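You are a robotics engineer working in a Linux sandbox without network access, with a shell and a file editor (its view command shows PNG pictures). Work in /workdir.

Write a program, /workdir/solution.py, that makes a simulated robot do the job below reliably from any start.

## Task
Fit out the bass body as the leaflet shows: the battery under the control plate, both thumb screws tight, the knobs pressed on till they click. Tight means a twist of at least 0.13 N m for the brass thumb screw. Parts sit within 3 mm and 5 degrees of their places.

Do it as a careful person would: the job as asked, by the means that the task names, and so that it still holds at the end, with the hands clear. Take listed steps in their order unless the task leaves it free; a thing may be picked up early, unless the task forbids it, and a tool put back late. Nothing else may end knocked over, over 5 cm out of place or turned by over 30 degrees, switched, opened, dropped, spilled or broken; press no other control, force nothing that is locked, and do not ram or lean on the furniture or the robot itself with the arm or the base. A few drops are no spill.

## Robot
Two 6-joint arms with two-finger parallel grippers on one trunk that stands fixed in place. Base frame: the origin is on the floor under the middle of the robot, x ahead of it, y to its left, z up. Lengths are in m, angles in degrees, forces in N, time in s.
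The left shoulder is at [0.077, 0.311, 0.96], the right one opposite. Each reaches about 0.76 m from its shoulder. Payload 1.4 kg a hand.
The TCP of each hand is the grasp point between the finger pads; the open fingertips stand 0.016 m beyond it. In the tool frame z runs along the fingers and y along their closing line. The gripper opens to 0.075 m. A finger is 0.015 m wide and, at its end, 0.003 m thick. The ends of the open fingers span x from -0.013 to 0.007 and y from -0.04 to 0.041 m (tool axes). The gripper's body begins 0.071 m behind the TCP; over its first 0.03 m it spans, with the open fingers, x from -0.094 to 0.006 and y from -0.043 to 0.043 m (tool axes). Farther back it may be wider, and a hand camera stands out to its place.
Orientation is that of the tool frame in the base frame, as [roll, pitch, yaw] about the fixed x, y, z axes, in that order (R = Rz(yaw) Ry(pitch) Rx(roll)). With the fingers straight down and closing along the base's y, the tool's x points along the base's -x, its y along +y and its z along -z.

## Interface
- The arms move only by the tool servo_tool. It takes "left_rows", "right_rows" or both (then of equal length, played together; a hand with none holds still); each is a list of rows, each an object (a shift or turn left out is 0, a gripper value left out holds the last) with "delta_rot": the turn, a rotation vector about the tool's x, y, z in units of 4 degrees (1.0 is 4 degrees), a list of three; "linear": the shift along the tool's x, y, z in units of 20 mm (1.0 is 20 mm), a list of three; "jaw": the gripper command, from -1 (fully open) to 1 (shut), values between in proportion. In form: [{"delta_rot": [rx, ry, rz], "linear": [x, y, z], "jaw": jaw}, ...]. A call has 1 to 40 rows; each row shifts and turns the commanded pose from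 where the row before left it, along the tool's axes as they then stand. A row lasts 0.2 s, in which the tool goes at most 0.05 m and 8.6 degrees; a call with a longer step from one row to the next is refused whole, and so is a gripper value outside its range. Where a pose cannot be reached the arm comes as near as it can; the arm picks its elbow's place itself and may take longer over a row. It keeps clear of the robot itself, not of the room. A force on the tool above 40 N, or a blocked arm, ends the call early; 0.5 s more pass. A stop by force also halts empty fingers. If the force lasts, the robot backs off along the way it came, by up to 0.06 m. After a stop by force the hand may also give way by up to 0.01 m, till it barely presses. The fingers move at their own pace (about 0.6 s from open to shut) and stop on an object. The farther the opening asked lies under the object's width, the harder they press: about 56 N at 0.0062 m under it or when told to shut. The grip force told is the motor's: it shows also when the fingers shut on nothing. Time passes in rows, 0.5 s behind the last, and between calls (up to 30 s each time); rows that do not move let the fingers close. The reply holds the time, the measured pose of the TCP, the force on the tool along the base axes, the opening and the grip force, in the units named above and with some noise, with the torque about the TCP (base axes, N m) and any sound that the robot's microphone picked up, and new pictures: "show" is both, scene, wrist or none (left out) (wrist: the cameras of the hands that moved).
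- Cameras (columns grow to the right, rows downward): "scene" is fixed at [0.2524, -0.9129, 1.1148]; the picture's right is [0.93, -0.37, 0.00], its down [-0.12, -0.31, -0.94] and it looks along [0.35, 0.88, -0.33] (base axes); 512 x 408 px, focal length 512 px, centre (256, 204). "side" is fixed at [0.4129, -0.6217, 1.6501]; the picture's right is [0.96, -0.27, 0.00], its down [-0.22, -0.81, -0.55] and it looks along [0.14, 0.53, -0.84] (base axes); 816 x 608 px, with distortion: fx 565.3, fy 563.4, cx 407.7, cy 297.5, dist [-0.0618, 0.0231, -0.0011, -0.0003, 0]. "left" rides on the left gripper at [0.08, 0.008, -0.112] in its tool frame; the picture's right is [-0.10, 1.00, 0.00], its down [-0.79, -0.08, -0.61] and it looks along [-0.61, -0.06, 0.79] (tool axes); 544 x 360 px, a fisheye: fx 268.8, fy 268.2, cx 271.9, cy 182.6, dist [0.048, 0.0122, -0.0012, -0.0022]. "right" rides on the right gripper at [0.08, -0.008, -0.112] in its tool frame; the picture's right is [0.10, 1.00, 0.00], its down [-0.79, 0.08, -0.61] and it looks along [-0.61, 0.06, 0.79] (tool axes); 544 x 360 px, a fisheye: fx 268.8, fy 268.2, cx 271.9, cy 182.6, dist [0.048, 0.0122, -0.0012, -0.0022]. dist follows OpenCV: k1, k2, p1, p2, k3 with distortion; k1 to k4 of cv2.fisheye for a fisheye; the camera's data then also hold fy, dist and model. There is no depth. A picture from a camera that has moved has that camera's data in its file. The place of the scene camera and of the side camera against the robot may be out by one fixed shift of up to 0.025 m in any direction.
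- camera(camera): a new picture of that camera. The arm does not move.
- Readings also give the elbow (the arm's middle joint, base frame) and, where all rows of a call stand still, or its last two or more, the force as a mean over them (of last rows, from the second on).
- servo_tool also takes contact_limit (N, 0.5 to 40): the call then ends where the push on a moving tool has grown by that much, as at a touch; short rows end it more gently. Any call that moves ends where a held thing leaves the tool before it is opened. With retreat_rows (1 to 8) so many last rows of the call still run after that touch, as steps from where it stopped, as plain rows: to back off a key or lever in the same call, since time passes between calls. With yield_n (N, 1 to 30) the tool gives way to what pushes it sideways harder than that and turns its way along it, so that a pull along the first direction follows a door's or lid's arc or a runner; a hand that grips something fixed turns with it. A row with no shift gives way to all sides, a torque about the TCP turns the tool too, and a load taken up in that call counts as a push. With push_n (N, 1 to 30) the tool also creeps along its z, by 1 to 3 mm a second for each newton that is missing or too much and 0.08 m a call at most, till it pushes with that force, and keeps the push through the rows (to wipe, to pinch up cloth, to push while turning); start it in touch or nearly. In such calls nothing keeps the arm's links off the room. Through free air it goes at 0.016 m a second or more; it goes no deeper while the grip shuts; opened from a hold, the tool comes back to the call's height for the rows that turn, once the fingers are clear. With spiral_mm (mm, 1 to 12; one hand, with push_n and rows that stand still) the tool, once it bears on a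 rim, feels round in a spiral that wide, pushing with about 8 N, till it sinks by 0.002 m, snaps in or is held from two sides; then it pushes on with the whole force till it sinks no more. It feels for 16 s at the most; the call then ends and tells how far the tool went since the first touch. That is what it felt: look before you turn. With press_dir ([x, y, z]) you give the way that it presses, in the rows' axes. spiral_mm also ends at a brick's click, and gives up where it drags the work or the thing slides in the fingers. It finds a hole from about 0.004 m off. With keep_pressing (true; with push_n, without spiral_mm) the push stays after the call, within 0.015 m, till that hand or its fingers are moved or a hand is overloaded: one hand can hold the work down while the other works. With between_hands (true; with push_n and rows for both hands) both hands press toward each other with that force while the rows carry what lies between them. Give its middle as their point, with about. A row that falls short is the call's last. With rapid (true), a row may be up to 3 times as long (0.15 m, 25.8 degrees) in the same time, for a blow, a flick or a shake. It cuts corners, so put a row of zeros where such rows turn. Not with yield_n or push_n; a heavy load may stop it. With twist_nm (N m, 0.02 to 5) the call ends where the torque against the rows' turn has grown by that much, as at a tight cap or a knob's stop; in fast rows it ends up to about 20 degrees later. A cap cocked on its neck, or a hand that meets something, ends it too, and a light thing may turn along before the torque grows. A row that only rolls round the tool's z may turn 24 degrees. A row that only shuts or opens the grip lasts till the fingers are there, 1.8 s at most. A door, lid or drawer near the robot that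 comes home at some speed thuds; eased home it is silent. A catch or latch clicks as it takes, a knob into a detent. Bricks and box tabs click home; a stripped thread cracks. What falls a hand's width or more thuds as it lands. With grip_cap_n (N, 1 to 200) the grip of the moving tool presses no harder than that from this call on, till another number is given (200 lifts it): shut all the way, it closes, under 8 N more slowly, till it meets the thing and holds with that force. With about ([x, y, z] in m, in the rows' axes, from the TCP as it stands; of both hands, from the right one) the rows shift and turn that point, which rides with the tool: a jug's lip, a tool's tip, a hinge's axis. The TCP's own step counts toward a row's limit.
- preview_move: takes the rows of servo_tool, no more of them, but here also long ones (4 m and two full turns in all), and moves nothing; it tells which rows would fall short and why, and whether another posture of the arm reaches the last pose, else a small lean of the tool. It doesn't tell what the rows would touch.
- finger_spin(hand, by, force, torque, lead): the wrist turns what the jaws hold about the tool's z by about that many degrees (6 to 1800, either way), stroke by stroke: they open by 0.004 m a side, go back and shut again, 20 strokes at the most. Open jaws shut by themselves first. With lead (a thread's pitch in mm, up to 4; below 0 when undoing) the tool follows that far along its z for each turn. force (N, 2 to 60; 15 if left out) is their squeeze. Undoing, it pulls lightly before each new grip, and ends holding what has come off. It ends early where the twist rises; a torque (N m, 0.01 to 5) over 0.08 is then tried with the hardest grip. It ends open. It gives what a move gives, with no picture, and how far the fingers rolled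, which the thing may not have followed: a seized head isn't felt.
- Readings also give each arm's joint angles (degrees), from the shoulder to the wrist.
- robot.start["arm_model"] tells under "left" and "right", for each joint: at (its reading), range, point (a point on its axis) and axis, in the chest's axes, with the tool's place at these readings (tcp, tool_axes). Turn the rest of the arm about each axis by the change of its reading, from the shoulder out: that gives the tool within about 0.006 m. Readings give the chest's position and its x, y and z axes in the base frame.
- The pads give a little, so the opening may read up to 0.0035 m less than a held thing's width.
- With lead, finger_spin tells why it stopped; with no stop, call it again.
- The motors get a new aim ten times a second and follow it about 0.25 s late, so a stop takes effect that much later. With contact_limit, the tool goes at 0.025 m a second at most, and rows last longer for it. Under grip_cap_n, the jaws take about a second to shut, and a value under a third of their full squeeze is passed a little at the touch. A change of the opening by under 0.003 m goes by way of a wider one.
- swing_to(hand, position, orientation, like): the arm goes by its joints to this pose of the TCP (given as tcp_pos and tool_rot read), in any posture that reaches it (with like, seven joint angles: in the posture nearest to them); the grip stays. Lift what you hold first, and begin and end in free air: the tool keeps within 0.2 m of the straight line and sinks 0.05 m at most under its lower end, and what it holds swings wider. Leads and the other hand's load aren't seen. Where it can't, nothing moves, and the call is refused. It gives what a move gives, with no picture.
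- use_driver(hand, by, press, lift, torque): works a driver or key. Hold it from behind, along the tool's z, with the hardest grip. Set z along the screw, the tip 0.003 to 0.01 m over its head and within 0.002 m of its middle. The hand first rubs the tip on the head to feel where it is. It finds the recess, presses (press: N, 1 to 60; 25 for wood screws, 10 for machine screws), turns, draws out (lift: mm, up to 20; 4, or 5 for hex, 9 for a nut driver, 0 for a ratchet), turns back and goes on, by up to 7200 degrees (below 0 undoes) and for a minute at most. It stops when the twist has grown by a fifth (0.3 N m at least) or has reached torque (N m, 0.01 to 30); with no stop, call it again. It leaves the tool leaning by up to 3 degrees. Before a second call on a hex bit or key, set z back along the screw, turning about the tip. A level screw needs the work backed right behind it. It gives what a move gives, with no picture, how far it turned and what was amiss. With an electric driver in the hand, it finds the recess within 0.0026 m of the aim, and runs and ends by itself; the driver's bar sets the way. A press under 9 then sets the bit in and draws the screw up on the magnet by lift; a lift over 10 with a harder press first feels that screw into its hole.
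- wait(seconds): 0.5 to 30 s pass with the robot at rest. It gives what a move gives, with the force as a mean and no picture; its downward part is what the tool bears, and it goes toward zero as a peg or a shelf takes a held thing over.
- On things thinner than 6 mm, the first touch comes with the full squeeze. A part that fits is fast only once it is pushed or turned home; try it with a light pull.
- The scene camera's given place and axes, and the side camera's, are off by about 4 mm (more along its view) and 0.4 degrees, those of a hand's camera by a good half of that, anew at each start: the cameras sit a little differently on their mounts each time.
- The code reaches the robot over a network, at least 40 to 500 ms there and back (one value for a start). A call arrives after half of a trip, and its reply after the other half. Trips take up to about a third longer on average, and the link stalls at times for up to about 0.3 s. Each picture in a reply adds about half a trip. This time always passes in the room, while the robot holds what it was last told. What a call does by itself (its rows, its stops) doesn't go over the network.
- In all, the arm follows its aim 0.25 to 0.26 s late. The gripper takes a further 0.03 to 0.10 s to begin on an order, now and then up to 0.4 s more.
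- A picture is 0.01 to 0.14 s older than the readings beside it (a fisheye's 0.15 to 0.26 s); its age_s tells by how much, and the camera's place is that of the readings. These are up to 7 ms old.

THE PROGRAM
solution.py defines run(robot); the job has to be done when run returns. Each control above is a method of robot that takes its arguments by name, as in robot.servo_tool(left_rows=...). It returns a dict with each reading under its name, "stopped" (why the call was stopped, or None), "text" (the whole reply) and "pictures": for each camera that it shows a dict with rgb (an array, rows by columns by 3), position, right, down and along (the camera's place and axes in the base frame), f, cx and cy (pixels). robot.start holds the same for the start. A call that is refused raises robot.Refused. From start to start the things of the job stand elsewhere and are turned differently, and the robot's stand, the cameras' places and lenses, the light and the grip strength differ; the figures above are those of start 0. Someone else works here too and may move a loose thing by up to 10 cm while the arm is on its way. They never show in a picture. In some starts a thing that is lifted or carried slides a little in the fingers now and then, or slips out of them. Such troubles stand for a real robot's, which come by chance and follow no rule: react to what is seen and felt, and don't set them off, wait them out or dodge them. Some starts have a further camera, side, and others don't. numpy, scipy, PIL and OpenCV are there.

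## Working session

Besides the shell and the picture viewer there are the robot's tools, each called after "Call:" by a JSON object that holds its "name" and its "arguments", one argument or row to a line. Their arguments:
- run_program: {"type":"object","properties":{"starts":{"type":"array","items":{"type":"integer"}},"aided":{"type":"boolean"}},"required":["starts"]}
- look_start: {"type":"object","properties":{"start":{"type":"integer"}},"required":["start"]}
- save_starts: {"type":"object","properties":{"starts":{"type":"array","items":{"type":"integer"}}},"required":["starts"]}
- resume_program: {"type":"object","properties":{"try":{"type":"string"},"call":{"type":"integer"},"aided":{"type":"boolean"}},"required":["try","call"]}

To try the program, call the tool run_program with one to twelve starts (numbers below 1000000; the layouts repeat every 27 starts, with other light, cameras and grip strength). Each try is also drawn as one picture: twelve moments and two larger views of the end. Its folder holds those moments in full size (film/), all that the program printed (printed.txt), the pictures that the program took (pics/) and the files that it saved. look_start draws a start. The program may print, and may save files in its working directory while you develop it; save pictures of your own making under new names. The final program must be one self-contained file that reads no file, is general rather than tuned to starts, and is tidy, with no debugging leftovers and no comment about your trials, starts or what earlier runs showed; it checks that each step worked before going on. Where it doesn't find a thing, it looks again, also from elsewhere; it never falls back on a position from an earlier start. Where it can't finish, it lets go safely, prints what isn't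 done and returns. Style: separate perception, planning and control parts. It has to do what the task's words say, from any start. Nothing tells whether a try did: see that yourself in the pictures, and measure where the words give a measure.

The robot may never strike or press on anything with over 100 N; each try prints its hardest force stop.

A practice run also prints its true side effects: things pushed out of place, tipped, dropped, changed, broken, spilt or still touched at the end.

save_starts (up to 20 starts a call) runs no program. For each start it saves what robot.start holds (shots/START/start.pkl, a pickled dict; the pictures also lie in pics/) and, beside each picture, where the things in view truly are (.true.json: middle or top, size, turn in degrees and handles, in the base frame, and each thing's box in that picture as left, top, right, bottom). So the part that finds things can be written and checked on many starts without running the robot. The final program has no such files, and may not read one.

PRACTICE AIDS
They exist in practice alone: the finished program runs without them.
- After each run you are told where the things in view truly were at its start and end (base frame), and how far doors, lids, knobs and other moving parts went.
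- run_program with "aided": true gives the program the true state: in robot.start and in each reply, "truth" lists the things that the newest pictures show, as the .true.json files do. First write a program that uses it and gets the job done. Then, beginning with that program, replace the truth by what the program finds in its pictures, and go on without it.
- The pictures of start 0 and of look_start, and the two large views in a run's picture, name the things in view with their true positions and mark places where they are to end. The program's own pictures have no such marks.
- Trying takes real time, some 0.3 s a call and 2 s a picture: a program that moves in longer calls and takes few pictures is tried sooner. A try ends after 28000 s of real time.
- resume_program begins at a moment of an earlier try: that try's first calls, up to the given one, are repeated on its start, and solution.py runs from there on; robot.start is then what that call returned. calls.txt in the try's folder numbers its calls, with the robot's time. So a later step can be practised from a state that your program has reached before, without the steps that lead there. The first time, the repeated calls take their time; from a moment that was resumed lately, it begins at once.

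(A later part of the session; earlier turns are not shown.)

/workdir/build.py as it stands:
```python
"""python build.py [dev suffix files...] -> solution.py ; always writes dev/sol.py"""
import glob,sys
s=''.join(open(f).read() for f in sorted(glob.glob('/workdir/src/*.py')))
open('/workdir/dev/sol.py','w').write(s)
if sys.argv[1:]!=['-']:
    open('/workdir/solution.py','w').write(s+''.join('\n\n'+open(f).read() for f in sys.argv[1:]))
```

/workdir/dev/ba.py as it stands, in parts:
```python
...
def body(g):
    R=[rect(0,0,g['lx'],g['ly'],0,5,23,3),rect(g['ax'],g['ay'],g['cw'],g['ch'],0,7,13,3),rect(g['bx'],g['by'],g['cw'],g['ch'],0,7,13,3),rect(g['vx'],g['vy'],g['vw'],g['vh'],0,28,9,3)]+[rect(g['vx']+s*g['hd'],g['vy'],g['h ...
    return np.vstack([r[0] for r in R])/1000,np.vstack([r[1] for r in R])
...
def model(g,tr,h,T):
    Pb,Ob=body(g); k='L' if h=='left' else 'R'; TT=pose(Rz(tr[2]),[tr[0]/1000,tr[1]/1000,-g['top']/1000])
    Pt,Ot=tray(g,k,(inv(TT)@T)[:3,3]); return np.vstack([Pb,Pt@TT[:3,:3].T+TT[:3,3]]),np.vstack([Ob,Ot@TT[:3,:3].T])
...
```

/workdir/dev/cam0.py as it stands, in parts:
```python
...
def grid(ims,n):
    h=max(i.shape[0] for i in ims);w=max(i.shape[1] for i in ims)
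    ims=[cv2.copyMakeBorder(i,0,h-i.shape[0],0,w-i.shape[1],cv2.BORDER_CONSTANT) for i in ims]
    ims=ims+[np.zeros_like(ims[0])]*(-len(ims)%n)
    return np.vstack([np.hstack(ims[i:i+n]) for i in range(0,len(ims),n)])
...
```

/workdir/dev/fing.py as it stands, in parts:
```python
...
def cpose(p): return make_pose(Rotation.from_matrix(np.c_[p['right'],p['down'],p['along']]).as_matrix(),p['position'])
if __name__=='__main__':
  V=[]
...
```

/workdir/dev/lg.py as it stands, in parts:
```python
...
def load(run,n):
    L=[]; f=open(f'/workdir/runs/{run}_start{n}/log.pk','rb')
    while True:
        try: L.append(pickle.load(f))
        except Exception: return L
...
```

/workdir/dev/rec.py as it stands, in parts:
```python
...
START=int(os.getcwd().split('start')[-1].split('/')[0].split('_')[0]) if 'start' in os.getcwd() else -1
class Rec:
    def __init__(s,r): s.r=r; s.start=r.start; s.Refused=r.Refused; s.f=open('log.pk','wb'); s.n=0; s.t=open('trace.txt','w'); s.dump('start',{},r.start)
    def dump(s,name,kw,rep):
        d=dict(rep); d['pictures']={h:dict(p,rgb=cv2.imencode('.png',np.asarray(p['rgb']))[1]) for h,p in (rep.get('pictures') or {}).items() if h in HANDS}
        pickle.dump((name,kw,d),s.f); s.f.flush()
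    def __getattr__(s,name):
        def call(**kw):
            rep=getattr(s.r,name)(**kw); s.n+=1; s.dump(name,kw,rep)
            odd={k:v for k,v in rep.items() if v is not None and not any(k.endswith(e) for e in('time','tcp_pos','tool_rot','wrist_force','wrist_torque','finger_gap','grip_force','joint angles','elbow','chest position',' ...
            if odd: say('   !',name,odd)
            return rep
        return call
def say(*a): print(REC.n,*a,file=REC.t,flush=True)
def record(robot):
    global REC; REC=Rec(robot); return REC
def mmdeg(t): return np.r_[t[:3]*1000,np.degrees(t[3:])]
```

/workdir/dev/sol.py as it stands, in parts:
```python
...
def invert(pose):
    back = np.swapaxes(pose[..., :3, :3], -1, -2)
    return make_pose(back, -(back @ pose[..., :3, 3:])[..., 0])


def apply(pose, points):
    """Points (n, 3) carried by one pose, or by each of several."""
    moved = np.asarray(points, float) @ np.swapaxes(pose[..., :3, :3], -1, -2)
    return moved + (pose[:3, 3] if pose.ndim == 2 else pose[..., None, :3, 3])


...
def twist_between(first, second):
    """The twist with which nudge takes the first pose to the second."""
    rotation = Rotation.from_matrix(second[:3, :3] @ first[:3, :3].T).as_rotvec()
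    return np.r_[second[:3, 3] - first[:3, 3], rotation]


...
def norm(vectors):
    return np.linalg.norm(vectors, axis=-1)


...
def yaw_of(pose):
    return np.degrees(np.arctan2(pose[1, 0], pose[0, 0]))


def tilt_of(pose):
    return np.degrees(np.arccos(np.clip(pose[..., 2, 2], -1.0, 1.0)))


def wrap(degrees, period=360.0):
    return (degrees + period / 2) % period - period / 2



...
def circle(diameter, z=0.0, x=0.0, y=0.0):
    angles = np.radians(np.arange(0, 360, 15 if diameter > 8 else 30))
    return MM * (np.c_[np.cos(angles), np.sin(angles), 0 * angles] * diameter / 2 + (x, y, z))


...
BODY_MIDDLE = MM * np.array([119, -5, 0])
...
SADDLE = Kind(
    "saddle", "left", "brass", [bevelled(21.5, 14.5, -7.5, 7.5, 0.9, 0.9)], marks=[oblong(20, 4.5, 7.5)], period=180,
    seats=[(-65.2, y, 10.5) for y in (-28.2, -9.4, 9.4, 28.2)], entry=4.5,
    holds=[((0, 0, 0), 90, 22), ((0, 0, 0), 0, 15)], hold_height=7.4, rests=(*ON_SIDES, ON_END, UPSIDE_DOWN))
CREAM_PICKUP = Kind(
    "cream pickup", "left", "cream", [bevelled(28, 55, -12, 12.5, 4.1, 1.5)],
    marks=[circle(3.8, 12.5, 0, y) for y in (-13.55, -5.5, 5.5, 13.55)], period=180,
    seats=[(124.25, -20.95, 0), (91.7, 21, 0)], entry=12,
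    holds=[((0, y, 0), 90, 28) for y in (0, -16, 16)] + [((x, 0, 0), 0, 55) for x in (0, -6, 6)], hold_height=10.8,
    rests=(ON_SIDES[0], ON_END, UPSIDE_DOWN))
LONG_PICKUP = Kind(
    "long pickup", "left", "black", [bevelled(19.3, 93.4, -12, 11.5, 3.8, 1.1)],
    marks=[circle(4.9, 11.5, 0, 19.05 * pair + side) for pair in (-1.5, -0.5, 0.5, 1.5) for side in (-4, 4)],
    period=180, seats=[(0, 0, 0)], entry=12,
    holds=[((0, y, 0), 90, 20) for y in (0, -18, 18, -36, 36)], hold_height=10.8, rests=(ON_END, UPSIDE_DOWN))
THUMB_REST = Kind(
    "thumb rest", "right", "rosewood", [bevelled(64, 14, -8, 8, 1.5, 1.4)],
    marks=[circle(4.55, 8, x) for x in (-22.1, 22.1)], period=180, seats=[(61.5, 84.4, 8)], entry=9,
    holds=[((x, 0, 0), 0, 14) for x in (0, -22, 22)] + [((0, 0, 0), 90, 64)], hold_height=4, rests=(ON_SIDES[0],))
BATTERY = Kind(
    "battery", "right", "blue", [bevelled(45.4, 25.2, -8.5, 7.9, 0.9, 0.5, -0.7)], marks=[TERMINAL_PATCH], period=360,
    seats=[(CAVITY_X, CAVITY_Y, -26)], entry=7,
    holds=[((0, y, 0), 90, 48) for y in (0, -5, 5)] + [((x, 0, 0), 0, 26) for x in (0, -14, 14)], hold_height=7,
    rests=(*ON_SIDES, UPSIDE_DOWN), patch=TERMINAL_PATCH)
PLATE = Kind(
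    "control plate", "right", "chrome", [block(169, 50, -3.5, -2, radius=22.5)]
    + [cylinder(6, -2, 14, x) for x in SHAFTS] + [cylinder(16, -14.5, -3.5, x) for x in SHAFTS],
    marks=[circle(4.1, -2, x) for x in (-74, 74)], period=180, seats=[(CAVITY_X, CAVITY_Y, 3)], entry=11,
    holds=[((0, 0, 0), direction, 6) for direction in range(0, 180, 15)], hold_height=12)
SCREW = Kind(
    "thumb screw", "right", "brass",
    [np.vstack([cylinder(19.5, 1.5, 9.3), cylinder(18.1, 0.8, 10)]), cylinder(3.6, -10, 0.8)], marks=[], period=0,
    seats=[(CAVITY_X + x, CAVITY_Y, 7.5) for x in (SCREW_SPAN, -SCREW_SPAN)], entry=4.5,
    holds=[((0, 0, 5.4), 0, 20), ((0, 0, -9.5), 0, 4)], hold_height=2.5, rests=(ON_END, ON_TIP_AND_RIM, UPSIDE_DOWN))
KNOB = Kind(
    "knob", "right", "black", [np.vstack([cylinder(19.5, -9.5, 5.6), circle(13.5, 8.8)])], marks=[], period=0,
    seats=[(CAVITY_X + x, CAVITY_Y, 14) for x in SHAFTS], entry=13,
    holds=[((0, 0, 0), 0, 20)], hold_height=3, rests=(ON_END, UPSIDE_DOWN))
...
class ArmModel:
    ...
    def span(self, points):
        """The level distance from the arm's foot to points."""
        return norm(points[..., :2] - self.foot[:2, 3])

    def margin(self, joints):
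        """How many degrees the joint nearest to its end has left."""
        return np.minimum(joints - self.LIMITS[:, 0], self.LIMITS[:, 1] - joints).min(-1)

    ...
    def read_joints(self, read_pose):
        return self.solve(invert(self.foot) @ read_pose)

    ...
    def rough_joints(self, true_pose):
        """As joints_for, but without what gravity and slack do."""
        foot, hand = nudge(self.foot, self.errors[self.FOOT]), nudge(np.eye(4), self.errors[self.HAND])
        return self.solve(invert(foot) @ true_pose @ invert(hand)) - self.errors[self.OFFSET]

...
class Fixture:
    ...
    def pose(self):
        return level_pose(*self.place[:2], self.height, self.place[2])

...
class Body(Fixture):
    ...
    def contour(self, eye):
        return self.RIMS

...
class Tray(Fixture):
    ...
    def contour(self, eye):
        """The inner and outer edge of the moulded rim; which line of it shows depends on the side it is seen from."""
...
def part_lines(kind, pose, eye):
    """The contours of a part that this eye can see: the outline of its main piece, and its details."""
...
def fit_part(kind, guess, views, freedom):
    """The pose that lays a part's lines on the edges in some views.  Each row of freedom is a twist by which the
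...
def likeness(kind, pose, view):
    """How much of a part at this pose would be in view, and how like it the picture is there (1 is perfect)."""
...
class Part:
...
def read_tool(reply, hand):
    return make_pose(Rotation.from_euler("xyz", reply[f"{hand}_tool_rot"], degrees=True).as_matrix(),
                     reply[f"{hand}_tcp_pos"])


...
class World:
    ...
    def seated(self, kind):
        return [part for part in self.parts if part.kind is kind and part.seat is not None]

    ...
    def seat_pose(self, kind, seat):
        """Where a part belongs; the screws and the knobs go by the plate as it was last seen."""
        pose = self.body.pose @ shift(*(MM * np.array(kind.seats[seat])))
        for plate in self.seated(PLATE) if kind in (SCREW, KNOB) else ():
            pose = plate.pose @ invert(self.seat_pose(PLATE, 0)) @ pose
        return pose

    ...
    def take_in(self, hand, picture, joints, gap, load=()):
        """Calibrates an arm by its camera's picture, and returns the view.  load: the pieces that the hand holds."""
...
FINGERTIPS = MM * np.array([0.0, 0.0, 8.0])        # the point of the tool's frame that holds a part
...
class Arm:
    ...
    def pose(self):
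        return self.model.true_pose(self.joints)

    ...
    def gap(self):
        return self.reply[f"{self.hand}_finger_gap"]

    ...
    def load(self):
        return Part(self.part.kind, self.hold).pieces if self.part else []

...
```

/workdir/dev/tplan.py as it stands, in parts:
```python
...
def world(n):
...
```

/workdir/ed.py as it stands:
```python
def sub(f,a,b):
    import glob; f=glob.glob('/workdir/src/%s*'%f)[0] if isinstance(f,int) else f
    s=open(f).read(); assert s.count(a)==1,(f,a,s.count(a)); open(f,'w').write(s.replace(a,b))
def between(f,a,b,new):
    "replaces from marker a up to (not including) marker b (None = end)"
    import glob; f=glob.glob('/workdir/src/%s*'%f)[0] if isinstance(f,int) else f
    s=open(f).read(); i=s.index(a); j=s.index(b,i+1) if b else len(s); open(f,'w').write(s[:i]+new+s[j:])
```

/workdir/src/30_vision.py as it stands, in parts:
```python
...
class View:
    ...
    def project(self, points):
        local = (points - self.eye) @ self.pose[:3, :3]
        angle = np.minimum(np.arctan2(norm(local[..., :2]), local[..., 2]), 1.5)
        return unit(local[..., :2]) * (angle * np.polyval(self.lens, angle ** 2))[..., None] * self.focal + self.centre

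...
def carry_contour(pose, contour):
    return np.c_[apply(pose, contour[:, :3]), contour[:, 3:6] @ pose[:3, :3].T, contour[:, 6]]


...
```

```bash
cd /workdir && cat > dev/trace.py <<'E'
cv2.setNumThreads(1)
NAME={'saddle':SADDLE,'cream':CREAM_PICKUP,'long':LONG_PICKUP,'rest':THUMB_REST,'battery':BATTERY,'plate':PLATE,'screw':SCREW,'knob':KNOB}
SHORT={v:k for k,v in NAME.items()}; CUR={}
_print=print
def print(*a,**k):
    if not k: say('PRINT',*a)
    if k or 'fitted' not in str(a[0]) or 'All' in str(a[0]): _print(*a,**k)
def after(owner,name):
    def deco(f):
        old=getattr(owner,name) if owner else globals()[name]
        def new(*a,**k):
            r=old(*a,**k)
            try: f(r,*a,**k)
            except Exception: say('TRACEERR',traceback.format_exc()[-300:])
            return r
        setattr(owner,name,new) if owner else globals().__setitem__(name,new)
    return deco
def before(owner,name):
    def deco(f):
        old=getattr(owner,name)
        def new(*a,**k): f(*a,**k); return old(*a,**k)
        setattr(owner,name,new)
    return deco
def true(kind,pose):
    a=CUR.get('arm'); T=(a.reply.get('truth') or []) if a else []; W=CUR['W']
    for t in T:
        if 'body' in t['name']: CUR['body']=t['centre']
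    c=[t for t in T if SHORT[kind] in t['name']]
    if not c or 'body' not in CUR: return ''
    off=(apply(W.body.pose,BODY_MIDDLE)-CUR['body'])*(1,1,0); t=min(c,key=lambda t:norm(t['centre']+off-pose[:3,3]))
    return 'TRUE %s yaw%+d tilt%d z%.3f'%((t['centre']+off-pose[:3,3])*1000,wrap(t['yaw']-yaw_of(pose),kind.period or 360),t['tilt'],t['centre'][2])
def pdesc(p): return '%s(%d,%d,%d y%d t%d s%.2f)'%(SHORT[p.kind],*(p.pose[:3,3]*1000),yaw_of(p.pose),tilt_of(p.pose),p.score)
def tdesc(a,T): J=a.model.rough_joints(T); return 'r%.2f t%d j6:%d m%d'%(a.model.span(T[:3,3]),round((180-tilt_of(T))*np.sign(-T[2,0])),J[5],a.model.margin(J))
@after(Calibration,'update')
def _(r,*a,**k): CUR['sup']=' '.join('%d/%d'%x[::-1] for x in r.values())
@after(Arm,'look')
def _(v,a):
    CUR['arm']=a; CUR['W']=W=a.world; say('look',a.hand[0],CUR.get('sup'))
    with open('views.pk','ab') as f: pickle.dump(dict(n=REC.n,hand=a.hand,pose=v.pose,state=W.calibration.state.copy(),root=np.float32(W.calibration.root),found=[x.found for x in W.calibration.fixtures],parts=[(SHORT[p.kind],p.pose,p.score,p.seat) for p in W.parts],held=a.part and (SHORT[a.part.kind],a.hold),tool=a.pose,bare=np.packbits(W.bare),mishaps=W.mishaps),f)
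@after(Job,'survey')
def _(r,j,h): say('SURVEY',h,r,j.world.body.place*(1000,1000,1),j.world.trays[h].place*(1000,1000,1),*map(pdesc,[p for p in j.world.parts if p.kind.side==h]))
@before(Job,'inspect')
def _(j,p): say('== inspect',pdesc(p))
@after(Job,'inspect')
def _(r,j,p): say('found',pdesc(r),true(r.kind,r.pose))
@before(Worker,'pick')
def _(a,p,t): say('PICK',SHORT[p.kind],a.hand[0],'seat',t.seat,'pinch'*t.pinch,'w%d'%(t.width*1000),tdesc(a,p.pose@t.grasp),'>',tdesc(a,t.target@t.grasp),apply(t.grasp,FINGERTIPS)*1000,t.target[:3,3]*1000)
@after(Worker,'pick')
def _(r,a,p,t): say('gripped %.1f'%(a.gap*1000),a.reply[a.hand+'_grip_force'])
@before(World,'confirm')
def _(W,p,v): CUR['pose']=p.pose
@after(World,'confirm')
def _(r,W,p,v): say('confirm',r,np.round(likeness(p.kind,p.pose,v),2).tolist(),mmdeg(twist_between(CUR['pose'],p.pose)),true(p.kind,p.pose))
@after(Arm,'descend')
def _(r,a,*x,**k): say(' descend',-mmdeg(r)[:3],'trim',mmdeg(a.trim)[:3])
@after(Arm,'move')
def _(r,a,goal,speed=.04):
    if speed<.03: say(' push',-mmdeg(r)[:3],a.reply[a.hand+'_wrist_force'],'gap%.1f'%(a.gap*1000))
@after(Arm,'follow')
def _(r,a,p,**k):
    if k: say(' stroke',r,len(p),k,'gap%.1f'%(a.gap*1000),a.reply[a.hand+'_wrist_torque'][2],a.reply[a.hand+'_grip_force'])
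@after(None,'better_fit')
def _(r,kind,pose,views,usual,unusual,margin=0):
    f=[fit_part(kind,pose,views,x) for x in (usual,unusual)]
    say(' seatfit' if margin else ' fit',SHORT[kind],'STRAYED'*int(r[1]),*['%.2f/%.2f %s'%(*likeness(kind,x,views[-1])[::-1],mmdeg(twist_between(pose,x))) for x in f],true(kind,r[0]))
@after(World,'sight_plate')
def _(r,W,v):
    for p in W.seated(PLATE): say(' plate',mmdeg(twist_between(W.seat_pose(PLATE,0),p.pose))[[0,1,5]],np.round(likeness(PLATE,p.pose,v),2).tolist())
_run=run
def run(robot):
    robot=record(robot); t0=time.time()
    try: _run(robot)
    except Exception: say('CRASH',traceback.format_exc()); _print(traceback.format_exc()[-500:])
    _print(REC.n,'calls, cpu %d s, wall %d s'%(time.process_time(),time.time()-t0))
E
sed -i "s/'mean force','z of'/'mean force','z of','heard0'/" dev/rec.py; python build.py dev/rec.py dev/trace.py && python -c "import solution"
```

```text
(no output)
```

Call:
{"name": "run_program", "arguments": {
  "starts": [10,12,25],
  "aided": true
}}

```text
start 10: the program ran to its end; ended at 11787 s after 7556 calls; force stops 1, the hardest at 40 N; side effects: none; picture: runs/013_start10/film.png
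truly, at the start (base frame, m): sunburst bass body middle [0.512, -0.012, 0.749], turned 0.0 degrees; long black pickup middle [0.631, 0.287, 0.732], turned 93.0 degrees; short cream pickup middle [0.469, 0.426, 0.732], turned -117.0 degrees; short cream pickup middle [0.5, 0.269, 0.737], turned 158.0 degrees; brass saddle middle [0.676, 0.193, 0.727], turned -71.0 degrees; brass saddle middle [0.252, 0.336, 0.727], turned 144.0 degrees; brass saddle middle [0.401, 0.232, 0.732], turned -14.0 degrees; brass saddle middle [0.252, 0.285, 0.727], turned -13.0 degrees; rosewood thumb rest middle [0.511, -0.319, 0.733], turned 75.0 degrees; blue block battery middle [0.249, -0.217, 0.728], turned -18.0 degrees; control plate middle [0.514, -0.247, 0.741], turned 1.0 degrees; brass thumb screw middle [0.376, -0.308, 0.735], turned -31.0 degrees; brass thumb screw middle [0.64, -0.243, 0.73], turned 3.0 degrees; black control knob middle [0.259, -0.266, 0.729], turned 21.0 degrees; black control knob middle [0.353, -0.481, 0.729], turned -118.0 degrees; black control knob middle [0.248, -0.351, 0.729], turned -107.0 degrees
truly, at the end (base frame, m): sunburst bass body middle [0.512, -0.011, 0.749], turned 0.0 degrees; long black pickup middle [0.372, -0.54, 0.732], turned 51.0 degrees; short cream pickup middle [0.469, 0.426, 0.732], turned -117.0 degrees; short cream pickup middle [0.425, -0.451, 0.732], turned 1.0 degrees; brass saddle middle [0.508, -0.45, 0.728], turned -180.0 degrees; brass saddle middle [0.252, 0.336, 0.727], turned 144.0 degrees; brass saddle middle [0.398, 0.232, 0.732], turned -14.0 degrees; brass saddle middle [0.252, 0.285, 0.727], turned -13.0 degrees; rosewood thumb rest middle [0.507, 0.269, 0.733], turned 41.0 degrees; blue block battery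 middle [0.389, 0.493, 0.728], turned 20.0 degrees; control plate middle [0.514, -0.247, 0.741], turned 1.0 degrees; brass thumb screw middle [0.376, -0.308, 0.735], turned -31.0 degrees; brass thumb screw middle [0.64, -0.243, 0.73], turned 3.0 degrees; black control knob middle [0.259, -0.266, 0.729], turned 21.0 degrees; black control knob middle [0.353, -0.481, 0.729], turned -118.0 degrees; black control knob middle [0.248, -0.351, 0.729], turned -107.0 degrees
saddle: it doesn't go into its seat
saddle: it doesn't go into its seat
saddle: it doesn't go into its seat
saddle: it doesn't go into its seat
saddle: it doesn't go into its seat
saddle: it doesn't go into its seat
saddle: it doesn't go into its seat
saddle: it doesn't go into its seat
saddle: it doesn't go into its seat
cream pickup: it doesn't go into its seat
cream pickup: it doesn't go into its seat
cream pickup: it doesn't go into its seat
cream pickup: the arm fell short of a pose
cream pickup: it doesn't go into its seat
cream pickup: it doesn't go into its seat
cream pickup: it doesn't go into its seat
cream pickup: it doesn't go into its seat
cream pickup: stopped in row 2 (right hand): the force on the tool passed its limit at 40 N (the readings are from after the stop); the commanded pose is now the measured one
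long pickup: it doesn't go into its seat
long pickup: it doesn't go into its seat
long pickup: it doesn't go into its seat
long pickup: it doesn't go into its seat
long pickup: it doesn't go into its seat
long pickup: it doesn't go into its seat
long pickup: it doesn't go into its seat
long pickup: it doesn't go into its seat
long pickup: it doesn't go into its seat
thumb rest: it doesn't go into its seat
thumb rest: it doesn't go into its seat
thumb rest: it doesn't go into its seat
thumb rest: the arm fell short of a pose
thumb rest: it doesn't go into its seat
thumb rest: it doesn't go into its seat
thumb rest: it doesn't go into its seat
thumb rest: it doesn't go into its seat
thumb rest: the arm fell short of a pose
battery: it doesn't go into its seat
battery: the fingers didn't get down beside it
battery: it doesn't go into its seat
battery: it doesn't go into its seat
battery: it doesn't go into its seat
battery: it doesn't go into its seat
battery: it doesn't go into its seat
battery: it doesn't go into its seat
battery: it doesn't go into its seat
NOT DONE: 4 x saddle, 2 x cream pickup, 1 x long pickup, 1 x thumb rest, 1 x battery, 1 x control plate, 2 x thumb screw, 3 x knob
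7556 calls, cpu 377 s, wall 15874 s

start 12: the program ran to its end; ended at 8898 s after 6447 calls; force stops 3, the hardest at 43 N; side effects: none; picture: runs/013_start12/film.png
truly, at the start (base frame, m): sunburst bass body middle [0.51, 0.036, 0.749], turned -2.0 degrees; long black pickup middle [0.292, 0.448, 0.732], turned -100.0 degrees; short cream pickup middle [0.45, 0.358, 0.737], turned -59.0 degrees; short cream pickup middle [0.282, 0.366, 0.732], turned -66.0 degrees; brass saddle middle [0.425, 0.279, 0.732], turned 47.0 degrees; brass saddle middle [0.676, 0.239, 0.727], turned 92.0 degrees; brass saddle middle [0.26, 0.303, 0.727], turned -61.0 degrees; brass saddle middle [0.385, 0.292, 0.732], turned -116.0 degrees; rosewood thumb rest middle [0.555, -0.376, 0.728], turned -3.0 degrees; blue block battery middle [0.633, -0.185, 0.728], turned -94.0 degrees; control plate middle [0.563, -0.247, 0.742], turned -90.0 degrees; brass thumb screw middle [0.429, -0.247, 0.735], turned 118.0 degrees; brass thumb screw middle [0.629, -0.316, 0.73], turned 152.0 degrees; black control knob middle [0.372, -0.384, 0.729], turned -103.0 degrees; black control knob middle [0.251, -0.174, 0.729], turned -9.0 degrees; black control knob middle [0.458, -0.324, 0.734], turned 168.0 degrees
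truly, at the end (base frame, m): sunburst bass body middle [0.51, 0.036, 0.749], turned -2.0 degrees; long black pickup middle [0.456, -0.435, 0.732], turned 180.0 degrees; short cream pickup middle [0.517, 0.019, 0.762], turned -2.0 degrees; short cream pickup middle [0.512, 0.316, 0.737], turned -159.0 degrees; brass saddle middle [0.407, 0.467, 0.728], turned 40.0 degrees; brass saddle middle [0.325, 0.019, 0.772], turned 178.0 degrees; brass saddle middle [0.26, 0.303, 0.727], turned -61.0 degrees; brass saddle middle [0.385, 0.292, 0.732], turned -116.0 degrees; rosewood thumb rest middle [0.457, 0.128, 0.77], turned -2.0 degrees; blue block battery middle [0.483, -0.107, 0.728], turned -30.0 degrees; control plate middle [0.563, -0.247, 0.742], turned -90.0 degrees; brass thumb screw middle [0.429, -0.247, 0.735], turned 118.0 degrees; brass thumb screw middle [0.629, -0.316, 0.73], turned 152.0 degrees; black control knob middle [0.372, -0.384, 0.729], turned -103.0 degrees; black control knob middle [0.251, -0.174, 0.729], turned -9.0 degrees; black control knob middle [0.458, -0.324, 0.734], turned 168.0 degrees
saddle: it doesn't go into its seat
saddle: it doesn't go into its seat
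saddle: it doesn't go into its seat
saddle: it doesn't go into its seat
saddle: it doesn't go into its seat
saddle: stopped in row 5 (left hand): the force on the tool passed its limit at 40 N (the readings are from after the stop); the commanded pose is now the measured one
saddle: stopped in row 4 (right hand): the force on the tool passed its limit at 43 N (the readings are from after the stop); the commanded pose is now the measured one
saddle: it doesn't go into its seat
saddle: stopped in row 5 (left hand): the force on the tool passed its limit at 40 N (the readings are from after the stop); the commanded pose is now the measured one
cream pickup: it doesn't go into its seat
cream pickup: it doesn't go into its seat
cream pickup: it doesn't go into its seat
cream pickup: it doesn't go into its seat
cream pickup: it doesn't go into its seat
cream pickup: it doesn't go into its seat
cream pickup: it doesn't go into its seat
cream pickup: the arm fell short of a pose
cream pickup: it doesn't go into its seat
long pickup: it doesn't go into its seat
long pickup: it doesn't go into its seat
long pickup: it doesn't go into its seat
long pickup: it doesn't go into its seat
long pickup: it doesn't go into its seat
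long pickup: it doesn't go into its seat
long pickup: it doesn't go into its seat
long pickup: it doesn't go into its seat
long pickup: the arm fell short of a pose
thumb rest: it doesn't go into its seat
thumb rest: it doesn't go into its seat
thumb rest: it doesn't go into its seat
battery: it doesn't go into its seat
battery: it doesn't go into its seat
battery: it doesn't go into its seat
battery: it doesn't go into its seat
battery: it is no longer where it was
battery: it doesn't go into its seat
battery: it doesn't go into its seat
battery: the arm fell short of a pose
battery: it doesn't go into its seat
NOT DONE: 3 x saddle, 1 x cream pickup, 1 x long pickup, 1 x battery, 1 x control plate, 2 x thumb screw, 3 x knob
6447 calls, cpu 301 s, wall 11530 s

start 25: the program ran to its end; ended at 11820 s after 7616 calls; force stops 0; side effects: none; picture: runs/013_start25/film.png
truly, at the start (base frame, m): sunburst bass body middle [0.55, 0.012, 0.749], turned 0.0 degrees; long black pickup middle [0.441, 0.248, 0.737], turned -115.0 degrees; short cream pickup middle [0.531, 0.277, 0.737], turned 163.0 degrees; short cream pickup middle [0.396, 0.396, 0.732], turned 20.0 degrees; brass saddle middle [0.476, 0.414, 0.727], turned 168.0 degrees; brass saddle middle [0.296, 0.227, 0.727], turned -163.0 degrees; brass saddle middle [0.522, 0.342, 0.732], turned 93.0 degrees; brass saddle middle [0.596, 0.408, 0.727], turned 115.0 degrees; rosewood thumb rest middle [0.405, -0.46, 0.728], turned -30.0 degrees; blue block battery middle [0.533, -0.252, 0.733], turned -90.0 degrees; control plate middle [0.613, -0.297, 0.742], turned -90.0 degrees; brass thumb screw middle [0.323, -0.187, 0.73], turned 41.0 degrees; brass thumb screw middle [0.298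, -0.287, 0.73], turned 32.0 degrees; black control knob middle [0.378, -0.293, 0.734], turned -79.0 degrees; black control knob middle [0.433, -0.348, 0.734], turned -138.0 degrees; black control knob middle [0.473, -0.426, 0.729], turned 160.0 degrees
truly, at the end (base frame, m): sunburst bass body middle [0.55, 0.013, 0.749], turned 0.0 degrees; long black pickup middle [0.494, -0.152, 0.732], turned 130.0 degrees; short cream pickup middle [0.519, 0.298, 0.737], turned -151.0 degrees; short cream pickup middle [0.396, 0.396, 0.732], turned 20.0 degrees; brass saddle middle [0.416, -0.172, 0.728], turned -50.0 degrees; brass saddle middle [0.296, 0.227, 0.727], turned -163.0 degrees; brass saddle middle [0.441, 0.31, 0.732], turned 60.0 degrees; brass saddle middle [0.4, 0.475, 0.728], turned 30.0 degrees; rosewood thumb rest middle [0.494, 0.102, 0.77], turned 180.0 degrees; blue block battery middle [0.403, -0.47, 0.728], turned 1.0 degrees; control plate middle [0.613, -0.297, 0.742], turned -90.0 degrees; brass thumb screw middle [0.323, -0.187, 0.73], turned 41.0 degrees; brass thumb screw middle [0.298, -0.287, 0.73], turned 32.0 degrees; black control knob middle [0.378, -0.293, 0.734], turned -79.0 degrees; black control knob middle [0.433, -0.348, 0.734], turned -138.0 degrees; black control knob middle [0.473, -0.426, 0.729], turned 160.0 degrees
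saddle: it doesn't go into its seat
saddle: it doesn't go into its seat
saddle: it doesn't go into its seat
saddle: it doesn't go into its seat
saddle: it doesn't go into its seat
saddle: it doesn't go into its seat
saddle: it doesn't go into its seat
saddle: it doesn't go into its seat
saddle: it doesn't go into its seat
cream pickup: it doesn't go into its seat
cream pickup: it doesn't go into its seat
cream pickup: it doesn't go into its seat
cream pickup: it doesn't go into its seat
cream pickup: it doesn't go into its seat
cream pickup: it doesn't go into its seat
cream pickup: it doesn't go into its seat
cream pickup: it doesn't go into its seat
cream pickup: it doesn't go into its seat
long pickup: it doesn't go into its seat
long pickup: it doesn't go into its seat
long pickup: it doesn't go into its seat
long pickup: the arm fell short of a pose
long pickup: it doesn't go into its seat
long pickup: it doesn't go into its seat
long pickup: it doesn't go into its seat
long pickup: it doesn't go into its seat
long pickup: it doesn't go into its seat
thumb rest: it doesn't go into its seat
thumb rest: it doesn't go into its seat
thumb rest: it doesn't go into its seat
thumb rest: stopped in row 14 (right hand): the arm was blocked; the commanded pose is now the measured one
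thumb rest: it doesn't go into its seat
thumb rest: it doesn't go into its seat
thumb rest: it doesn't go into its seat
battery: it needs too many grasps
battery: it needs too many grasps
battery: it needs too many grasps
battery: it needs too many grasps
battery: it needs too many grasps
battery: it needs too many grasps
battery: it needs too many grasps
battery: it needs too many grasps
battery: it needs too many grasps
NOT DONE: 4 x saddle, 2 x cream pickup, 1 x long pickup, 1 x battery, 1 x control plate, 2 x thumb screw, 3 x knob
7616 calls, cpu 602 s, wall 15598 s
```

```bash
cd /workdir; W=200 N=7000 ./tt 013 10 '.'
```

```text
5 look r 132/143
7 look r 154/163
9 look r 68/68 103/113
11 look r 147/158 78/104
13 look r 9/14 137/139
15 look r 76/77 48/50
17 look r 39/43 111/113
17 SURVEY right True [379.4 -8.4 -0.8] [431.4 -298.7 -0.4] rest(496,-320,732 y74 t0 s0.85) plate(498,-248,741 y0 t2 s0.87) screw(361,-312,732 y119 t52 s0.76) screw(772,-482,729 y-85 t90 s0.45) screw(6
20 look l 178/189 120/136
22 look l 139/164 38/39
24 look l 68/68 0/0 105/110
26 look l 111/113 97/104 21/25
28 look l 0/0 132/132 0/0
30 look l 68/68 67/70 28/39
32 look l 92/98 77/102 28/30
32 SURVEY left True [383.6 -8.8 -0.9] [439.7 275.4 -0.5] saddle(664,186,727 y115 t0 s0.88) cream(491,264,736 y157 t0 s0.95) saddle(392,228,732 y166 t0 s0.90) saddle(242,282,727 y167 t0 s0.80) long(623
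32 == inspect saddle(664,186,727 y115 t0 s0.88)
34 look l 28/31 1/1 11/23
36 look l 0/0 0/2 0/0
36 fit saddle 1.05/1.00 [0.1 -0.1 -0.1 -0. -0. 0.2] 1.14/1.00 [0.3 -0.1 -0.2 -1.9 5.9 0.3] TRUE [-1.7 2.6 -0.1] yaw+0 tilt0 z0.727
36 found saddle(668,186,727 y108 t0 s0.94) TRUE [-1.7 2.6 -0.1] yaw+0 tilt0 z0.727
36 PICK saddle l seat 0 w22 r0.61 t42 j6:-28 m24 > r0.42 t42 j6:35 m54 [0. 0. 7.4] [318.1 -36. 772.5]
38 look l 0/0 0/0 0/0
38 confirm True [0.0, 0.0] [0. 0. 0. 0. 0. 0.] TRUE [-1.7 2.6 -0.1] yaw+0 tilt0 z0.727
42 descend [0.9 -1.3 1.1] trim [-2.4 -1.7 -3.3]
44 gripped 21.1 49.4
46 look l 142/147 0/0 63/88
46 fit saddle STRAYED 0.58/0.48 [-0.2 -1.5 2. -0. 0. -0. ] 0.86/0.47 [0.1 10.4 7.1 -10. 0. -0. ] TRUE [0.5 -12.1 -1. ] yaw+1 tilt0 z0.804
50 descend [-0.4 -0.4 0.4] trim [-0.7 -0.4 -1.2]
51 push [1.1 -1.9 14. ] [-1.7, 3.2, 8.8] gap21.1
53 look l 113/119 0/0 93/110
53 fit saddle 0.88/0.45 [-0.2 -1.4 0.5 0.1 -0. 0. ] 0.94/0.43 [0. 2.6 1.4 21.8 -0.4 -0.3] TRUE [1. -10.4 -4.1] yaw+1 tilt10 z0.791
57 descend [-0.1 0.5 0.6] trim [0.6 -0.5 -1.8]
58 push [1.3 -3.1 14. ] [-2.5, 2.8, 7.9] gap21.1
60 look l 115/120 0/0 96/107
60 fit saddle STRAYED 0.83/0.44 [-0.1 -1.5 0.5 0. -0. 0. ] 0.96/0.42 [-0.2 1. 0.8 22.1 -0.3 -0.4] TRUE [1.2 -12.8 -3.9] yaw+0 tilt10 z0.791
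69 descend [-0.7 0.2 1.1] trim [-1.1 -0.7 -0. ]
70 push [2.7 -5.6 8. ] [1.3, -0.6, -0.4] gap21.1
72 look l 95/114 0/0 36/82
72 fit saddle 1.03/0.42 [-0.1 0.7 1.5 -0.3 0. 0. ] 1.04/0.41 [-0. 2.2 1.7 0.1 -0. 0. ] TRUE [0.4 -14.7 -1. ] yaw+1 tilt12 z0.796
81 descend [-0.9 -0.5 0.2] trim [1.1 -0.6 -0.3]
82 push [4.8 -6.6 8.4] [-1.1, 0.0, 2.2] gap21.1
84 look l 96/118 0/0 37/79
84 fit saddle 0.97/0.42 [0. 0.7 1.5 -0.3 0. 0. ] 0.99/0.41 [-0.2 2.2 1.7 0. -0. 0. ] TRUE [0.9 -13.9 -1.3] yaw+0 tilt12 z0.794
93 descend [-1.2 0.1 0.5] trim [-0.1 -1.4 0.5]
94 push [4.4 -5.6 10.5] [-1.7, 0.2, 1.5] gap21.1
96 look l 101/119 0/0 36/83
96 fit saddle 0.99/0.42 [-0.1 0.7 1.5 -0.4 0. 0. ] 1.01/0.41 [-0.1 2.3 1.7 0.1 -0. 0. ] TRUE [0.6 -14.5 -0.6] yaw+0 tilt12 z0.796
105 descend [0.9 0.7 -0.3] trim [2.1 -2.3 0.7]
106 push [5.1 -4.8 8.7] [-0.7, 0.5, 4.0] gap21.1
108 look l 96/115 0/0 36/78
108 fit saddle 0.99/0.42 [0. 0.8 1.5 -0.3 0. 0. ] 1.02/0.41 [-0.2 2.2 1.7 0.1 -0. 0. ] TRUE [0.8 -14.1 -0.5] yaw+1 tilt12 z0.796
112 descend [-0. 0.7 -0. ] trim [0.3 -2.9 0.5]
113 push [4.6 -7.3 12.1] [-0.4, -0.1, 2.5] gap21.1
115 look l 104/118 0/0 37/86
115 fit saddle 1.01/0.42 [-0. 0.7 1.5 -0.3 0. 0. ] 1.03/0.41 [-0.1 2.3 1.7 0.1 -0. 0. ] TRUE [1. -14.2 -1. ] yaw+1 tilt12 z0.796
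119 descend [0.7 -0.3 1.3] trim [-0.2 -3. -0.5]
120 push [3.1 -5.7 8.6] [0.1, -0.2, 1.7] gap21.1
122 look l 98/113 0/0 42/89
122 fit saddle 1.01/0.42 [-0.1 0.7 1.5 -0.3 0. 0. ] 1.02/0.41 [0. 2.2 1.7 0. -0. 0. ] TRUE [0.5 -14.1 -1.2] yaw+1 tilt12 z0.795
131 descend [0.2 -0.4 0.3] trim [-1.3 -2.1 -0.8]
132 push [3.7 -7.2 8.9] [1.3, -1.8, -0.6] gap21.1
134 look l 94/117 0/0 36/76
134 fit saddle 0.99/0.42 [-0.1 0.7 1.5 -0.3 0. 0. ] 1.00/0.41 [-0.1 2.5 1.7 0.1 -0. 0. ] TRUE [0.6 -14. -1. ] yaw+1 tilt12 z0.794
138 descend [-0.5 0.4 0.1] trim [1.6 -4.1 0.5]
139 push [5.9 -7. 8.7] [-1.7, 1.2, 2.2] gap21.1
141 look l 103/115 0/0 37/90
141 fit saddle 1.02/0.42 [-0.1 0.7 1.6 -0.3 0. 0. ] 1.03/0.41 [-0. 2.3 1.7 0.1 -0. 0. ] TRUE [0.5 -14.1 -1. ] yaw+1 tilt12 z0.796
145 descend [0.3 -0.3 0.5] trim [0.5 -2.7 -0.8]
146 push [3.5 -4.8 8.1] [-2.0, 1.6, 5.3] gap21.1
148 look l 94/117 0/0 34/97
148 fit saddle 0.99/0.42 [-0. 0.7 1.6 -0.3 0. 0. ] 0.99/0.41 [-0.1 2.3 1.7 0.1 -0. 0. ] TRUE [1.2 -14.2 -0.6] yaw+1 tilt12 z0.795
157 descend [-0.7 0.8 0.6] trim [1.4 -4.6 1.3]
158 push [4. -7.5 11.4] [-1.5, 0.5, 1.3] gap21.1
160 look l 106/122 0/0 37/82
160 fit saddle 1.00/0.42 [-0. 0.7 1.5 -0.3 0. 0. ] 1.01/0.41 [-0.1 2.2 1.7 0.1 -0. 0. ] TRUE [0.6 -14.6 -1. ] yaw+1 tilt12 z0.796
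164 descend [-0.1 -0.6 -0.3] trim [-0.6 -3.1 -1.3]
165 push [3.9 -4.5 8.6] [-1.9, 0.7, 3.0] gap21.1
167 look l 92/112 0/0 34/77
167 fit saddle 1.01/0.42 [0. 0.7 1.5 -0.3 0. 0. ] 1.02/0.41 [-0. 2.4 1.7 0.1 -0. 0. ] TRUE [0.4 -14.4 -1.5] yaw+1 tilt12 z0.793
176 descend [0.1 1. -0.5] trim [0.3 -3.6 -0.9]
177 push [4.1 -5.2 8.2] [-2.3, 0.7, 4.1] gap21.1
179 look l 102/117 0/0 35/76
179 fit saddle 0.99/0.42 [-0.1 0.7 1.5 -0.3 0. 0. ] 1.00/0.41 [-0. 2.3 1.7 0.1 -0. 0. ] TRUE [0.6 -14.3 -1.5] yaw+0 tilt12 z0.794
183 descend [-0.4 0.4 0.6] trim [0.6 -3.5 -0.6]
184 push [4.4 -7.4 10.7] [-1.6, -0.4, 2.6] gap21.1
186 look l 101/116 0/0 25/76
186 fit saddle 1.00/0.42 [-0.1 0.7 1.5 -0.3 0. 0. ] 1.01/0.41 [-0.1 2.4 1.7 0.1 -0. 0. ] TRUE [1.3 -14. -0.9] yaw+0 tilt12 z0.794
190 descend [0.2 -0.1 0.6] trim [0.7 -6.7 0.9]
191 push [5.4 -5.5 8.6] [0.2, 0.8, 2.5] gap21.1
192 PRINT saddle: it doesn't go into its seat
197 descend [1. 0.4 1.5] trim [1.9 -3.4 0.5]
198 push [2.9 -0.3 6.1] [-2.5, 1.6, 2.1] gap21.1
201 == inspect saddle(671,186,727 y108 t0 s0.94)
203 look l 0/0 0/0 6/9
205 look l 0/0 0/0 0/0
205 fit saddle STRAYED 0.61/1.00 [0.2 -0.1 -0.1 -0. -0. 0.2] 0.99/1.00 [3.5 -2. -2.9 -2.1 4.5 -0.2] TRUE [-4.9 1.7 3.6] yaw+1 tilt0 z0.728
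205 found saddle(690,191,724 y107 t4 s0.70) TRUE [-4.9 1.7 3.6] yaw+1 tilt0 z0.728
205 PICK saddle l seat None w22 r0.63 t49 j6:-25 m27 > r0.30 t54 j6:-65 m27 [0. 0. 7.4] [360. 292. 732.5]
207 look l 0/0 0/0 0/0
207 confirm True [1.0, 0.73] [-2.2 -0.3 -0.7 -0. -0. 2.6] TRUE [-2.6 2. 4.3] yaw+0 tilt0 z0.728
216 descend [0.9 0.6 0.1] trim [-0.9 -4. -4.4]
218 gripped 21.1 49.8
223 descend [0.6 0.3 0.5] trim [1.3 -3.9 0.6]
224 push [-0.1 -0. -0.4] [-0.2, 0.1, 0.0] gap21.1
227 PICK saddle l seat 0 w15 r0.30 t0 j6:31 m58 > r0.42 t0 j6:-48 m34 [0. 0. 7.4] [318.7 -35.8 772.5]
230 look l 81/90 90/117 48/85
230 confirm True [1.0, 1.1] [-0.9 -0.8 0.1 -0.1 0.1 -0.9] TRUE [-0.7 -1. -0.6] yaw+1 tilt0 z0.732
234 descend [-0.5 0.7 0.5] trim [-2.2 -5.6 -1.8]
236 gripped 14.1 53.1
238 look l 70/73 75/99 119/144
238 fit saddle 0.96/0.41 [-0. -0.1 0.2 -0. -0. 0.1] 1.05/0.42 [-1.4 -0. 2.1 -0.1 -6.1 0.1] TRUE [0.4 -2.4 1.4] yaw+0 tilt0 z0.801
242 descend [-0.5 -0.1 -0.2] trim [-1.7 -4.5 -1.9]
243 push [-0.5 -0.8 4.9] [0.0, 1.5, 3.1] gap14.1
245 look l 63/66 81/97 120/134
245 fit saddle 1.08/0.41 [-0.2 -0.2 0.3 -0. -0. 0.1] 1.06/0.42 [-1.5 -0. 2.2 -0.1 -5.8 0.1] TRUE [-0.3 -2.4 1.5] yaw+0 tilt1 z0.795
```

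```bash
cd /workdir && python - <<'E'
from ed import *
sub('dev/rec.py',"            rep=getattr(s.r,name)(**kw)","            if time.time()-s.t0>LIMIT or os.path.exists('/workdir/STOP'): raise RuntimeError('dev time limit')\n            rep=getattr(s.r,name)(**kw)")
sub('dev/rec.py',"s.n=0;","s.n=0; s.t0=time.time();")
sub('dev/rec.py',"class Rec:","LIMIT=1500\nclass Rec:")
E
cat > dev/rp.py <<'E'
"replay helpers: Run(run,start).view(call) -> (W, view, record)"
from fing import *; import sys,os
cv2.setNumThreads(1)
NAME={'saddle':SADDLE,'cream':CREAM_PICKUP,'long':LONG_PICKUP,'rest':THUMB_REST,'battery':BATTERY,'plate':PLATE,'screw':SCREW,'knob':KNOB}
def mmdeg(t): return np.r_[t[:3]*1000,np.degrees(t[3:])]
def stream(f):
    f=open(f,'rb')
    while True:
        p=f.tell()
        try: yield p,pickle.load(f)
        except Exception: return
class Run:
    def __init__(s,run,n):
        s.d=f'/workdir/runs/{run}_start{n}/'; s.n=n
        if not os.path.exists(s.d+'idx.pk'): pickle.dump([p for p,_ in stream(s.d+'log.pk')],open(s.d+'idx.pk','wb'))
        s.idx=pickle.load(open(s.d+'idx.pk','rb')); s.f=open(s.d+'log.pk','rb'); s.V={r['n']:r for _,r in stream(s.d+'views.pk')}; s.W=World(s.call(0)[2])
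    def call(s,k):
        s.f.seek(s.idx[k]); c=pickle.load(s.f)
        for p in c[2]['pictures'].values(): p['rgb']=cv2.imdecode(p['rgb'],1)
        return c
    def view(s,k):
        while k not in s.V: k-=1
        r=dict(s.V[k]); W=s.W; h=r['hand']; rep=r['rep']=s.call(k)[2]; W.calibration.state[:]=r['state']; W.calibration.root=np.float64(r['root'])
        for f,x in zip(W.calibration.fixtures,r['found']): f.found=x
        W.parts=[Part(NAME[a],b,c,d) for a,b,c,d in r['parts']]; W.bare=np.unpackbits(r['bare']).reshape(W.MAP.shape)>0; W.mishaps=r['mishaps']
        r['joints']=W.models[h].read_joints(read_tool(rep,h)); W.calibration.update=lambda *a:None
        v=W.take_in(h,rep['pictures'][h],r['joints'],rep[h+'_finger_gap']); del W.calibration.update
        return W,v,r
def label(im,s): return cv2.putText(np.ascontiguousarray(im),str(s),(3,14),0,.45,(0,255,255),1)
def show(v,things=(),centre=None,half=60,size=300,g=.7,mask=True):
    im=255*(v.rgb/255)**g
    if mask: im=im*(.75+.25*v.clear[...,None])
    if centre is None: k=size/544; o=np.zeros(2); im=cv2.resize(np.uint8(im),None,fx=k,fy=k,interpolation=cv2.INTER_CUBIC)
    else:
        o=np.round(v.project(centre))-half; k=size/(2*half); im=cv2.resize(cv2.getRectSubPix(np.uint8(im),(2*half,2*half),tuple(o+half-.5)),(size,size),interpolation=cv2.INTER_CUBIC)
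    for i,t in enumerate(things):
        P=t if isinstance(t,np.ndarray) else np.vstack(part_lines(t[0],t[1],v.eye))
        col=t[2] if not isinstance(t,np.ndarray) and len(t)>2 else (0,255,0)
        for u in (v.project(P[:,:3])-o+.5)*k-.5: cv2.circle(im,tuple(np.int32(u*16)),12,col,-1,cv2.LINE_AA,4)
    return im
if __name__=='__main__':   # rp.py RUN full|held start:call,call
    ims=[]
    for a in sys.argv[3:]:
        n,c=a.split(':'); R=Run(sys.argv[1],n)
        for k in map(int,c.split(',')):
            W,v,r=R.view(k); T=[(p.kind,p.pose) for p in W.parts]+[carry_contour(f.pose,f.contour(apply(invert(f.pose),v.eye))) for f in W.calibration.fixtures if f.found]
            if r['held']: T.append((NAME[r['held'][0]],r['tool']@r['held'][1],(255,0,255)))
            ims.append(label(show(v,T,size=640)[:360] if sys.argv[2]=='full' else show(v,T,apply(r['tool'],(0,0,.02)),80,440),f'{n}:{r["n"]}'))
    wr('a',grid(ims,3 if sys.argv[2]=='full' else 4))
E
cd dev && python rp.py 013 full 10:36,38,46,205,230,238
```

```text
(no output)
```

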